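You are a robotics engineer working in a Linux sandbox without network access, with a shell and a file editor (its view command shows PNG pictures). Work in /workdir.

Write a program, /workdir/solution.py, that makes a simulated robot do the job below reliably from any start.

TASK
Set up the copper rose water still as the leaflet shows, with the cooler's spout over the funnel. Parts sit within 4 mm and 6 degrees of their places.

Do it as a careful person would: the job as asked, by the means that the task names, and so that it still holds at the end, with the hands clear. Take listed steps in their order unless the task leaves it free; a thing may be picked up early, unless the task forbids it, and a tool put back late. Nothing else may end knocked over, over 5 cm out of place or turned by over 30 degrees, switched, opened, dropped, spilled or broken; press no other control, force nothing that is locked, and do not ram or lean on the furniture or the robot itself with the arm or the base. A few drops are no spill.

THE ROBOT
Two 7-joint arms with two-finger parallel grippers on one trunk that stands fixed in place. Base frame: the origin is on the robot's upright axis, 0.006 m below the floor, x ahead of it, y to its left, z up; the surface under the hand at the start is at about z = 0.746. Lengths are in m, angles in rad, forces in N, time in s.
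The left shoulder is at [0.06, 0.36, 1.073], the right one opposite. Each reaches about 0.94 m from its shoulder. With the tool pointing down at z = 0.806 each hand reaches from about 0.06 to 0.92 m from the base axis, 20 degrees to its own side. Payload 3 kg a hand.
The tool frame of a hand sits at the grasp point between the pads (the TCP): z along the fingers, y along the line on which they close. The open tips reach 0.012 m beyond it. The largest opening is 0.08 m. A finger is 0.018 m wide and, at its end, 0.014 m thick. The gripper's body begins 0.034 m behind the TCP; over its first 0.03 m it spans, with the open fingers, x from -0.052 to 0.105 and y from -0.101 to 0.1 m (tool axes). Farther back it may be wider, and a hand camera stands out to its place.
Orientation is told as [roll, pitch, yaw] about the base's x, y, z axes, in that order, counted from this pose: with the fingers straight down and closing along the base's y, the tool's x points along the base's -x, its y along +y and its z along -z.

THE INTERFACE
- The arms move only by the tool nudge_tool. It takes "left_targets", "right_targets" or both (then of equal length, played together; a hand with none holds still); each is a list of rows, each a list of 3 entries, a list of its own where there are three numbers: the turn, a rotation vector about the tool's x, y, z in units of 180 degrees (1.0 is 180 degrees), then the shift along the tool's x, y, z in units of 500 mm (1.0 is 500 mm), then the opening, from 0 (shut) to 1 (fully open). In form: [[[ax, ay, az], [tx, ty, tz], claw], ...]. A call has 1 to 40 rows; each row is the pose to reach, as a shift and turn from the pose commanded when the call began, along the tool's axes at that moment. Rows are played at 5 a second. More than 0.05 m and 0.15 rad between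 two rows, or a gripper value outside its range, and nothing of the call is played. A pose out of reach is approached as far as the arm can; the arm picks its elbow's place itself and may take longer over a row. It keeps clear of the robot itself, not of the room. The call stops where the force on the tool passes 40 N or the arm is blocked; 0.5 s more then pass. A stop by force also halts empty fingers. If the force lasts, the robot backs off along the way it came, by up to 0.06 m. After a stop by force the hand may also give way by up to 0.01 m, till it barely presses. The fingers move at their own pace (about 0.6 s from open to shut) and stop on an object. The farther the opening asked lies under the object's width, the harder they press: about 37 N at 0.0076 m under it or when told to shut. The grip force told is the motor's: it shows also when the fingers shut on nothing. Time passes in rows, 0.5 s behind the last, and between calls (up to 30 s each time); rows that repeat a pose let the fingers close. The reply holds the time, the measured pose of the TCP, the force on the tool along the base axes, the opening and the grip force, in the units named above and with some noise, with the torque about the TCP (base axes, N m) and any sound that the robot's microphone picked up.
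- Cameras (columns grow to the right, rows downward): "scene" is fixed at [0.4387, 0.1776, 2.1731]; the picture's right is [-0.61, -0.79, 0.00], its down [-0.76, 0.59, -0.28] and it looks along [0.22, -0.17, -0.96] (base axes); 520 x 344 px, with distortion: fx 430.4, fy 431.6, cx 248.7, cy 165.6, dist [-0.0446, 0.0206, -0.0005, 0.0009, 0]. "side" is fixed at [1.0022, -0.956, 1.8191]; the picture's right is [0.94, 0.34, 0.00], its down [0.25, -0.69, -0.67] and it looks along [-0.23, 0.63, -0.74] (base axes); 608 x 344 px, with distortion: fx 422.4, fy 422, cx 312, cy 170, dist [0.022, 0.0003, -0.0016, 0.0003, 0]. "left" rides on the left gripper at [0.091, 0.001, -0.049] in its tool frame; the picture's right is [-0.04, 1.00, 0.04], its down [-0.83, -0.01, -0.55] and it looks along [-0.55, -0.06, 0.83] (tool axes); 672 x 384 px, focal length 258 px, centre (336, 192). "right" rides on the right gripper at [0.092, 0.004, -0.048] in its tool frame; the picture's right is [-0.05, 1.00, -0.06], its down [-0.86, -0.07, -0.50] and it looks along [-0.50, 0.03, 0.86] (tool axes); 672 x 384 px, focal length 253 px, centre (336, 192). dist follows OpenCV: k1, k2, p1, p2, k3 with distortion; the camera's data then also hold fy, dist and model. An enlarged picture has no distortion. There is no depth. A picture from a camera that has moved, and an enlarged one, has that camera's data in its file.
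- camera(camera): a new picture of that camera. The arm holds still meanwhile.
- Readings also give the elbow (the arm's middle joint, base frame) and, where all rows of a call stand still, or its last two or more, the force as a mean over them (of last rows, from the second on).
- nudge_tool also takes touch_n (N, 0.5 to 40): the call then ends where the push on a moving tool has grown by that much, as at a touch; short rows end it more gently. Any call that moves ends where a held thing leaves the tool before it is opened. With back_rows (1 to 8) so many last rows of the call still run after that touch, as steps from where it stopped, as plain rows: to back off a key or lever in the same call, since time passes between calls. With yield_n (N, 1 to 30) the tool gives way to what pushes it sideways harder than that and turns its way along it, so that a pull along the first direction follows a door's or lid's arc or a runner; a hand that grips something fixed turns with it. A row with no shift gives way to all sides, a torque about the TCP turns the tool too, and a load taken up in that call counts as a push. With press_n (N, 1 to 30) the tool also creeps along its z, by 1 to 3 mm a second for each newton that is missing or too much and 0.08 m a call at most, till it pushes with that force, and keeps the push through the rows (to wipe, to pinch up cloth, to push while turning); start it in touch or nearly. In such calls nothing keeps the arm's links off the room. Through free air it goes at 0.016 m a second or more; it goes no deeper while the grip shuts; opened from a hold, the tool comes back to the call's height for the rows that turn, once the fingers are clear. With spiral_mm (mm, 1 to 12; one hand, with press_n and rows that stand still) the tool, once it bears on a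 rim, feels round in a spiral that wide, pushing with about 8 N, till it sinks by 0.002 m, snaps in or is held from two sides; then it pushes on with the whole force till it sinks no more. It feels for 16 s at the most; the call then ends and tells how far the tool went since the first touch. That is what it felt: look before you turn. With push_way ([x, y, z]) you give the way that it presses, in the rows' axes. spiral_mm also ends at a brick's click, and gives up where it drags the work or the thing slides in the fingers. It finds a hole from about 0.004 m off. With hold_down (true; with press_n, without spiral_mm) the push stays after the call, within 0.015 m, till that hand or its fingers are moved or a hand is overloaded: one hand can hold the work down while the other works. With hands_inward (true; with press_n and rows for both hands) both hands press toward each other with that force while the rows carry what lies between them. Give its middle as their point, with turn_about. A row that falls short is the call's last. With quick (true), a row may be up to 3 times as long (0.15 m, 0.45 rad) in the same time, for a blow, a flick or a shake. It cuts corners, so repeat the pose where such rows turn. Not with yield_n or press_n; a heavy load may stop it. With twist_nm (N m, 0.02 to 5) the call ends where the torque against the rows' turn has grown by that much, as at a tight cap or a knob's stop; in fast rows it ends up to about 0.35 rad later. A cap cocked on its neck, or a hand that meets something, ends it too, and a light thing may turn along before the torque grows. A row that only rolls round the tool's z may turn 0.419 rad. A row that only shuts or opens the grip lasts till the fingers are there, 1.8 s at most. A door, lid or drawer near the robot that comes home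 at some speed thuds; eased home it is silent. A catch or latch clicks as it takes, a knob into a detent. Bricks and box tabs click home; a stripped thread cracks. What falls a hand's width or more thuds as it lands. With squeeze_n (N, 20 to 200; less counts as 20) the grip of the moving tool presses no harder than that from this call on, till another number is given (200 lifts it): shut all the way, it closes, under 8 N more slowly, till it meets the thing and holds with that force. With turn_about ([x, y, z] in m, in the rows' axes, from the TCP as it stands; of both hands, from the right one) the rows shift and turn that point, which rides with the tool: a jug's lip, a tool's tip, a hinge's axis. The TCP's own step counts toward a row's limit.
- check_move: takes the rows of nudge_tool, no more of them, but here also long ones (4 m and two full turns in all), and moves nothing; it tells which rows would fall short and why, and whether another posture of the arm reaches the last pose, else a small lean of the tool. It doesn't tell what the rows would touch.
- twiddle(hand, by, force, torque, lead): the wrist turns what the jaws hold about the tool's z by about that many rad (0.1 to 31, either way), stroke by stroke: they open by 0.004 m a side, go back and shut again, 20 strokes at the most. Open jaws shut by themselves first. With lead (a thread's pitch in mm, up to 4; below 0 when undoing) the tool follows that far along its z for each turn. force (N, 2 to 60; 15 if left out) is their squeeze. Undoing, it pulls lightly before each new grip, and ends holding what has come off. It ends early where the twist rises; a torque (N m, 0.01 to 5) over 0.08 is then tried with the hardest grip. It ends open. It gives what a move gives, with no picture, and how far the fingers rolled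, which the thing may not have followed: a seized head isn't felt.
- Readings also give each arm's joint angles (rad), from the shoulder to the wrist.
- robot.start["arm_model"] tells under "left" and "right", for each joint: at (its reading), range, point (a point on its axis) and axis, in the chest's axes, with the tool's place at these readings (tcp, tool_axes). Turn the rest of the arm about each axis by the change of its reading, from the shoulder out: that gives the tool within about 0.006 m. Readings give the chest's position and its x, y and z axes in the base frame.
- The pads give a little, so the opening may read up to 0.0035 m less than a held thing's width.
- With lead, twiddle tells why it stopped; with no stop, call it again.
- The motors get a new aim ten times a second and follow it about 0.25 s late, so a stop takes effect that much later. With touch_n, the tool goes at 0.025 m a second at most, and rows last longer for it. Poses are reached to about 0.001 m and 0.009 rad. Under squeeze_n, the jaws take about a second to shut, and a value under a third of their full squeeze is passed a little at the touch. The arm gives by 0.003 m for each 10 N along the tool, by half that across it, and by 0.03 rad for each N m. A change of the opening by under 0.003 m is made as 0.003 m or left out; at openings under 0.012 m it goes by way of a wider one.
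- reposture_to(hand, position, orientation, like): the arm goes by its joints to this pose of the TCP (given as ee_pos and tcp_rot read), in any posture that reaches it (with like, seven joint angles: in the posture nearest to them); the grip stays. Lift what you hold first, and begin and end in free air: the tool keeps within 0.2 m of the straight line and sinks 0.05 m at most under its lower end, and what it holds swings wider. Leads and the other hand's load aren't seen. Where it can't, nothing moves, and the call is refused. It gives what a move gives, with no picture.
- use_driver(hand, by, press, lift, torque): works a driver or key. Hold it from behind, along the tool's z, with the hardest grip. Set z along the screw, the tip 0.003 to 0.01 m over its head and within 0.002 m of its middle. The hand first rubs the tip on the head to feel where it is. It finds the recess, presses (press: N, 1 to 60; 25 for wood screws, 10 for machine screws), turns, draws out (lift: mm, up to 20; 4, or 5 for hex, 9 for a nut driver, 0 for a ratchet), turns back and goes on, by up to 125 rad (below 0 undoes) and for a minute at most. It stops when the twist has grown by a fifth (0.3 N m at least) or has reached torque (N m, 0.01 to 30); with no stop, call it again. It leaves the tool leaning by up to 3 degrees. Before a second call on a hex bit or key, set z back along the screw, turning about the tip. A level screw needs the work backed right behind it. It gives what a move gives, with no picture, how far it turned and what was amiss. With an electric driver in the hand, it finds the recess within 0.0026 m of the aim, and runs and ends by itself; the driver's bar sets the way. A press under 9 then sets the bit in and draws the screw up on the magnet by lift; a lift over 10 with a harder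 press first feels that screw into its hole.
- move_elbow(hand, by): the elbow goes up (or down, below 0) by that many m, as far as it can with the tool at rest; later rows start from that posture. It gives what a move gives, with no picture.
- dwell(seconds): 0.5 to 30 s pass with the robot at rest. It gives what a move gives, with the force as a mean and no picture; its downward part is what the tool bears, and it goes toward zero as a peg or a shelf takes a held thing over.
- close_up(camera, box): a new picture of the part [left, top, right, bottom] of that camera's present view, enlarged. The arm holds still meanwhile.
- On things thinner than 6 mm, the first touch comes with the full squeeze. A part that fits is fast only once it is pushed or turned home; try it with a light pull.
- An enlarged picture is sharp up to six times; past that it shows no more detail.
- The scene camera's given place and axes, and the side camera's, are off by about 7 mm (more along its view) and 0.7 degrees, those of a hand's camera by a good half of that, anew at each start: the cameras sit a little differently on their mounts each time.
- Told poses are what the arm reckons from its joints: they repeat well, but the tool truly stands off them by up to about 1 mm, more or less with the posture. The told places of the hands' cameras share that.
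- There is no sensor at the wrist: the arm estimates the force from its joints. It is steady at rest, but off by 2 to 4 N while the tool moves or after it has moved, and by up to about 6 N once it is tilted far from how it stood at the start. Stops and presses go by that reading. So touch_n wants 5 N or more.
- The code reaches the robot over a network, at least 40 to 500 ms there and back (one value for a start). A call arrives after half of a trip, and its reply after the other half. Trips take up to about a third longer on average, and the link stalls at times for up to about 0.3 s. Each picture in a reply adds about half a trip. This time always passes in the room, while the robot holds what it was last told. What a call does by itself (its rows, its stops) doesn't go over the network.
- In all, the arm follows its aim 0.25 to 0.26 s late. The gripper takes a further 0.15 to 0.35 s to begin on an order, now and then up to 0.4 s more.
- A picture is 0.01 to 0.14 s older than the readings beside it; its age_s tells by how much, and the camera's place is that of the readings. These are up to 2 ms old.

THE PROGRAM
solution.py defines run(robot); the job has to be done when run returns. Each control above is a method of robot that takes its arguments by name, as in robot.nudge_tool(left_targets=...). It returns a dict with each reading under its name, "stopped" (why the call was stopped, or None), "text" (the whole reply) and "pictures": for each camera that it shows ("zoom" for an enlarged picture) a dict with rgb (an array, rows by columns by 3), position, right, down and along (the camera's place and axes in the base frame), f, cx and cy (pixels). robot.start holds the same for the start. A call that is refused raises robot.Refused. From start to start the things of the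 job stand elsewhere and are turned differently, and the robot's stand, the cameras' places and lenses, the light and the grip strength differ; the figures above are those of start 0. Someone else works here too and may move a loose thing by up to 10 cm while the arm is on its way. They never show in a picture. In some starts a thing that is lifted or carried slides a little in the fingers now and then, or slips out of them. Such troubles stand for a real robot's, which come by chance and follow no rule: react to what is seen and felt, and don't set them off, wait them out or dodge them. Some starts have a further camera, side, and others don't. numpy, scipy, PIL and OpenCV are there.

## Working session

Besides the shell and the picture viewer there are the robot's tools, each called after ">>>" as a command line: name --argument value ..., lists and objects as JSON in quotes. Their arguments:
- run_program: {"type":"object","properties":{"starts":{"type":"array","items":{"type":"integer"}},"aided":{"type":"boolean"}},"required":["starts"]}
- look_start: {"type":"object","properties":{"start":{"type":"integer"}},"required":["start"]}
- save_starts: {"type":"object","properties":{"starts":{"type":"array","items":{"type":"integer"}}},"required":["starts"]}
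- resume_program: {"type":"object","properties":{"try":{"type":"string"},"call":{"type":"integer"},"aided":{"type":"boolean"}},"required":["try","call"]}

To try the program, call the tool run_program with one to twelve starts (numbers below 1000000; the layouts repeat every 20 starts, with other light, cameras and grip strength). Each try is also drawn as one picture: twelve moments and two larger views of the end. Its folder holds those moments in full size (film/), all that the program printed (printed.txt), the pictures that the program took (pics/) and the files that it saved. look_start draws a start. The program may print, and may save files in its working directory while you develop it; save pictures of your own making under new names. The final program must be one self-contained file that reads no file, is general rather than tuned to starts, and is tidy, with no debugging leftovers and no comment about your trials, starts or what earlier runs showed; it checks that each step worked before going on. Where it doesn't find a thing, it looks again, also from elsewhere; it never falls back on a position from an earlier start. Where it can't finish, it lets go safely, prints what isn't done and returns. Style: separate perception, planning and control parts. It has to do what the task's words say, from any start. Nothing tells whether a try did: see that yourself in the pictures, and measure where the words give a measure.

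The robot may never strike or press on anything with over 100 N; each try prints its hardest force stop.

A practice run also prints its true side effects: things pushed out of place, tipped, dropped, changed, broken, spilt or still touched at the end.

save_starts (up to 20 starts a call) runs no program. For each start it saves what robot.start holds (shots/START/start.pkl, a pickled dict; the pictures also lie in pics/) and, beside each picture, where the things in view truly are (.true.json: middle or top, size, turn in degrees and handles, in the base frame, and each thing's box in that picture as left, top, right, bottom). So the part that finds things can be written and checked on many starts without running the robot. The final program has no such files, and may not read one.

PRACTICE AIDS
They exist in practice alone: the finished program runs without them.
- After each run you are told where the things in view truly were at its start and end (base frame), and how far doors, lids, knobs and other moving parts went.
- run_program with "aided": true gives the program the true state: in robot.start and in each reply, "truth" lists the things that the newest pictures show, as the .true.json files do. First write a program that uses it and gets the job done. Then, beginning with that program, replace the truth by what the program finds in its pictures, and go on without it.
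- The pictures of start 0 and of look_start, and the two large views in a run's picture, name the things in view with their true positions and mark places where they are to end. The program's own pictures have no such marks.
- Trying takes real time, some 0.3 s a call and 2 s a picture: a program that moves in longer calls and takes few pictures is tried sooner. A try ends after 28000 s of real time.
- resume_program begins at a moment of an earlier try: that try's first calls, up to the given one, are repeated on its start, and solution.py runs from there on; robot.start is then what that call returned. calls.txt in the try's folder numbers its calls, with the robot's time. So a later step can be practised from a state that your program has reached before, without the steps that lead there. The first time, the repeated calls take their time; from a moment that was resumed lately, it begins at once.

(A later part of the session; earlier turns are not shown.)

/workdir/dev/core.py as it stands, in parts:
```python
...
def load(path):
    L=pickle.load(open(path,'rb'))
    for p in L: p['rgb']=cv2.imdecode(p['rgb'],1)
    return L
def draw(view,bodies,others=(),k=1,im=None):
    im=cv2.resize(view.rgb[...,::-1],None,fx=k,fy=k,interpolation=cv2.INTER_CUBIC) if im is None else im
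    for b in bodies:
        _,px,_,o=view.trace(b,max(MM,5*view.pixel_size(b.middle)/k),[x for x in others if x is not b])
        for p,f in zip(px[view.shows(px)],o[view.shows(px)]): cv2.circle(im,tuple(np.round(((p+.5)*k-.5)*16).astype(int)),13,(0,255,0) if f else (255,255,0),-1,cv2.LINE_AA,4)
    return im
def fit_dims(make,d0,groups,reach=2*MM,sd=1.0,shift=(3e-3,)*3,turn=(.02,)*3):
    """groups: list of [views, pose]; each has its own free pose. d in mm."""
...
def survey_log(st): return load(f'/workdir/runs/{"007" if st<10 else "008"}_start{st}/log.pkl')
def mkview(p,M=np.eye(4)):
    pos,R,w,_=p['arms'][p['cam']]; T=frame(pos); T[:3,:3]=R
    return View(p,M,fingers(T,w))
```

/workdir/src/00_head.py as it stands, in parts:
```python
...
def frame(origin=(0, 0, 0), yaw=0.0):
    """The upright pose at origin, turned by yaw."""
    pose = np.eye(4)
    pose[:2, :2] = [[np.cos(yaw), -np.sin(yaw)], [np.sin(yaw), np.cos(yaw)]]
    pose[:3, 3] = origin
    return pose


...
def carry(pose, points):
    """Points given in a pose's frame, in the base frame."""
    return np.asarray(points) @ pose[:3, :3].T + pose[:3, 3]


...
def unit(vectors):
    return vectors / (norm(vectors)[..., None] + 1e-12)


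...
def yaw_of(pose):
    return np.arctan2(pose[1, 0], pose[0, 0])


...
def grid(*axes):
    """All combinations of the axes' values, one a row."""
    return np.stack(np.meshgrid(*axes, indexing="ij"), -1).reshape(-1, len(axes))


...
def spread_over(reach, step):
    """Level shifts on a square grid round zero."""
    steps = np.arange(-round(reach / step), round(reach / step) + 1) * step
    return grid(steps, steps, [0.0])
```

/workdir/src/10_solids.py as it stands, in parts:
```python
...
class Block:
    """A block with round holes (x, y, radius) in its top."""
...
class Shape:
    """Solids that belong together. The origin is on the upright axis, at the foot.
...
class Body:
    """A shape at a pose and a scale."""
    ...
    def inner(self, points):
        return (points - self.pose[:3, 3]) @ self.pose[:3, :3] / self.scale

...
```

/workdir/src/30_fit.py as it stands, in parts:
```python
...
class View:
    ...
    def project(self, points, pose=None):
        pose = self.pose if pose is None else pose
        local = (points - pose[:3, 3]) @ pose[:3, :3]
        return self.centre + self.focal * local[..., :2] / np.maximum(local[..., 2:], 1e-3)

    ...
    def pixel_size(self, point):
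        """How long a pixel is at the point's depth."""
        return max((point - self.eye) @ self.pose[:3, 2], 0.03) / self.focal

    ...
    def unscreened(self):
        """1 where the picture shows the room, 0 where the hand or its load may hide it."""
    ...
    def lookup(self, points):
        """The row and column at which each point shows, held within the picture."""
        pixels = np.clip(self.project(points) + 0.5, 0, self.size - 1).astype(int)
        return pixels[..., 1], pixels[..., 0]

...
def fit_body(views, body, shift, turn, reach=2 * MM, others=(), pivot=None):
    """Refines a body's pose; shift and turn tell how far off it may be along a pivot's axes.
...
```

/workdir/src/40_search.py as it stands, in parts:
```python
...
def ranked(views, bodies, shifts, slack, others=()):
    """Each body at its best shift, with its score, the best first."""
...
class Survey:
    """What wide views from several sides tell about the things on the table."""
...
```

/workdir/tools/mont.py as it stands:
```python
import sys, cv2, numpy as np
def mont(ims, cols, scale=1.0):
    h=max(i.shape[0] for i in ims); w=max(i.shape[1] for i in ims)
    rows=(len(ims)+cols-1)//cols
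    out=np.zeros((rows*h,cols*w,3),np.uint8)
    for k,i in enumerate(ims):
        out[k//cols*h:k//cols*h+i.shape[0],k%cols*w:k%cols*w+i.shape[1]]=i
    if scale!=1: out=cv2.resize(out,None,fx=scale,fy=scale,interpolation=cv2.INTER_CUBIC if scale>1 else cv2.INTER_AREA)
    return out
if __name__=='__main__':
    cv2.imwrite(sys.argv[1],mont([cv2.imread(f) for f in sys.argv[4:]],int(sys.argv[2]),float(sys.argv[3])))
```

View /tmp/m.png

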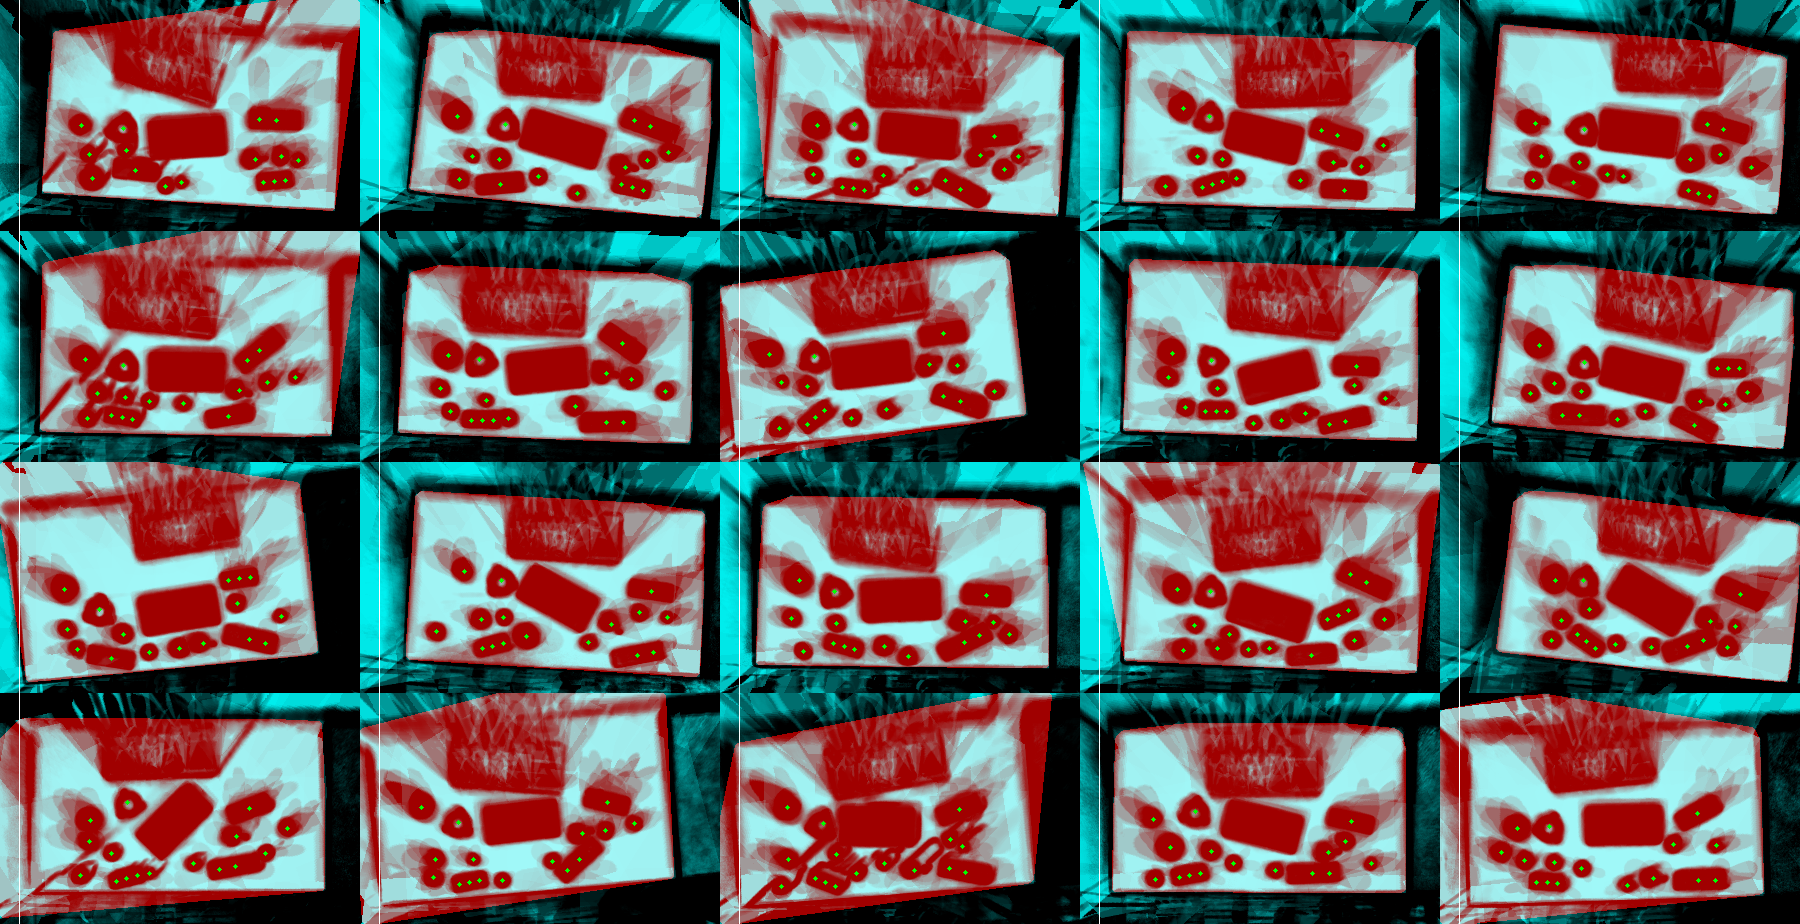

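```bash
cd /workdir && cat > /tmp/v.py <<'E'
import sys,time; sys.path.insert(0,'dev')
from core import *
B=pickle.load(open('dev/boards.pkl','rb')); ims=[]
for st in (14,4,10):
    L=survey_log(st); s=B[st,'left'][2]; z=B[st,'left'][1][2,3]-.022*s
    S=Survey([mkview(p,B[st,p['cam']][0]) for p in L if p['tag']=='full'],z)
    (cy,cx),(w,h),a=cv2.minAreaRect(np.argwhere(S.top)[:,::-1].astype(np.int32))
    T=Shape(Block((0,-1200,-30),(700,0,0)))
    R=ranked(S.views,[Body(T,frame([.52,.5,z],a*DEG)) for a in np.arange(-14,14.1,1)],grid(np.arange(-.14,.14,.006),np.arange(-.15,.15,.006),[0]),5*MM)
    d,e,bs,Q=fit_dims(lambda d:Shape(Block((0,-d[0],-1),(d[1],0,0))),[1200,700],[[S.views,R[0][0].pose,1.]],reach=30*MM,sd=20.,shift=(.01,.01,0),turn=(0,0,.02))
    print(st,R[0][1],d,bs[0].origin,yaw_of(bs[0].pose)/DEG)
    W=Body(Shape(Block((0,0,0),(700,1,150))),bs[0].pose)
    ims+=[draw(S.views[i],[bs[0],W]) for i in (0,2,5)]
    if st==14: ims+=[S.views[1].rgb[...,::-1],L[1]['rgb'][...,::-1],cv2.imread('shots/14/pics/000_side.png')]
cv2.imwrite('/tmp/m.png',mont(ims,3))
for st in range(20):
    s=pickle.load(open(f'shots/{st}/start.pkl','rb')); print(np.array(s['left_ee_pos']),np.array(s['right_ee_pos']),end='; ')
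E
python3 /tmp/v.py
```

```text
14 0.710753976648504 [1204.32  698.08] [0.6  0.47 0.75] -6.634166060446021
4 0.7985706091380391 [1196.4   699.73] [0.59 0.51 0.74] -5.142909581394018
10 0.7077256549168969 [1196.39  695.82] [0.47 0.58 0.74] 5.495139732149072
[0.6  0.2  1.03] [ 0.56 -0.33  0.99]; [0.62 0.02 1.09] [ 0.44 -0.39  1.02]; [0.56 0.17 1.07] [ 0.44 -0.33  1.07]; [0.53 0.16 1.03] [ 0.53 -0.21  1.01]; [0.59 0.18 1.04] [ 0.49 -0.17  0.98]; [0.57 0.28 1.08] [ 0.58 -0.2   1.02]; [0.51 0.09 1.02] [ 0.43 -0.3   1.07]; [0.29 0.57 1.  ] [ 0.37 -0.65  1.02]; [0.62 0.18 1.06] [ 0.52 -0.3   1.09]; [0.48 0.05 1.01] [ 0.5  -0.33  1.02]; [0.54 0.2  1.08] [ 0.64 -0.23  0.98]; [0.61 0.16 1.06] [ 0.56 -0.32  1.08]; [0.5  0.23 1.05] [ 0.56 -0.25  1.04]; [0.64 0.17 1.05] [ 0.51 -0.39  1.04]; [0.33 0.51 1.1 ] [ 0.49 -0.39  1.  ]; [0.59 0.2  1.02] [ 0.46 -0.25  1.02]; [0.49 0.2  1.1 ] [ 0.6  -0.24  1.08]; [0.48 0.22 1.  ] [ 0.65 -0.14  1.08]; [0.48 0.23 1.01] [ 0.52 -0.22  1.05]; [0.63 0.27 0.98] [ 0.61 -0.17  0.99]; 
```

View /tmp/m.png

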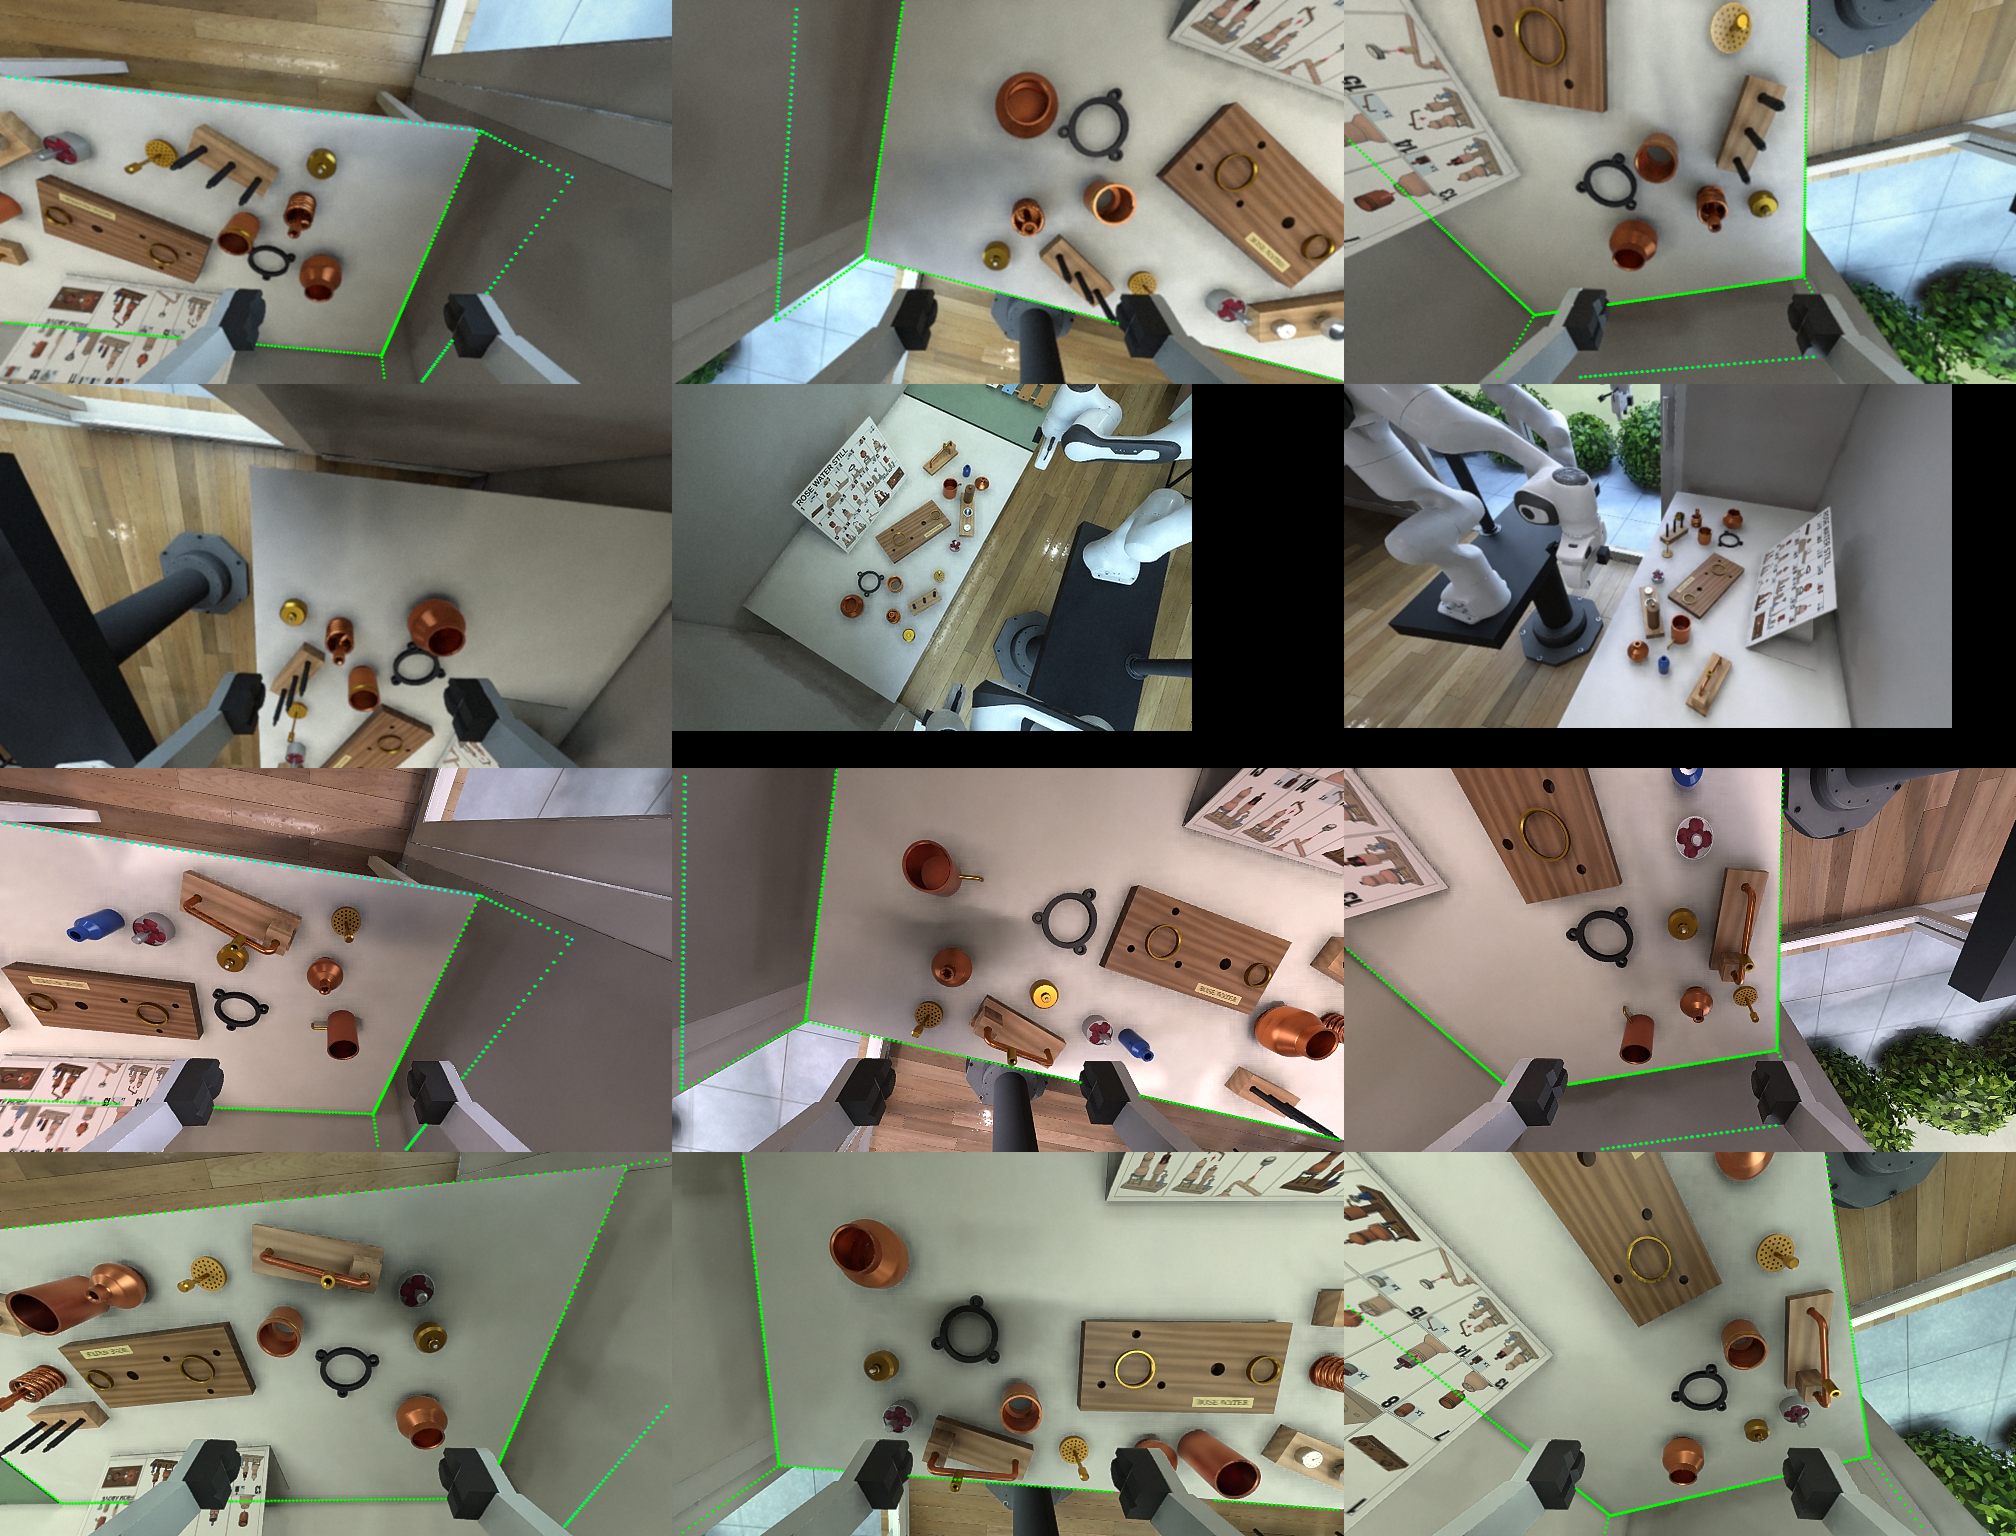

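```bash
cd /workdir && cat > /tmp/v.py <<'E'
import sys,time; sys.path.insert(0,'dev')
from core import *
B=pickle.load(open('dev/boards.pkl','rb')); ims=[]
st=14; L=survey_log(st); V=[mkview(p,B[st,p['cam']][0]) for p in L if p['tag']=='full']
T=Body(Shape(Block((0,-1200,-1),(700,0,0))),frame([.6,.47,.748],-6.63*DEG)); T,q=fit_body(V,T,(.01,.01,0),(0,0,.02),10*MM)
def ground(v,px,z):
    r=v.pose[:3,:3]@np.r_[(np.array(px)-v.centre)/v.focal,1]; return v.eye+r*(z-v.eye[2])/r[2]
print([T.inner(ground(V[1],p,.006))*1e3 for p in ((295,445-384),(450,470-384),(280,425-384))], T.inner(ground(V[0],(420,75),.006))*1e3)
for st in range(20):
    L=survey_log(st); V=[mkview(p,B[st,p['cam']][0]) for p in L if p['tag'] in('full','tile','cal')]; K=pickle.load(open(f'dev/known{st}.pkl','rb')); s=B[st,'left'][2]
    d=(K['THERMOMETER']-K['PILLAR'])[:3,3]; P=frame(K['THERMOMETER'][:3,3]+[0,0,.03*s],np.arctan2(d[1],d[0]))
    X=carry(P,spread_over(.018,.0002)).reshape(181,181,3)
    v=min([v for v in V if v.unscreened[v.lookup(X)].all()],key=lambda v:v.pixel_size(P[:3,3])/unit(v.eye-P[:3,3])[2])
    ims.append(cv2.remap(v.rgb,v.project(X).astype(np.float32),None,2)[...,::-1])
cv2.imwrite('/tmp/m.png',mont(ims,10))
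E
python3 /tmp/v.py
```

```text
[array([ -93.3 ,  129.09, -742.  ]), array([ 591.6 ,  102.86, -742.  ]), array([-159.26,  195.95, -742.  ])] [ -49.57  120.47 -742.  ]
```

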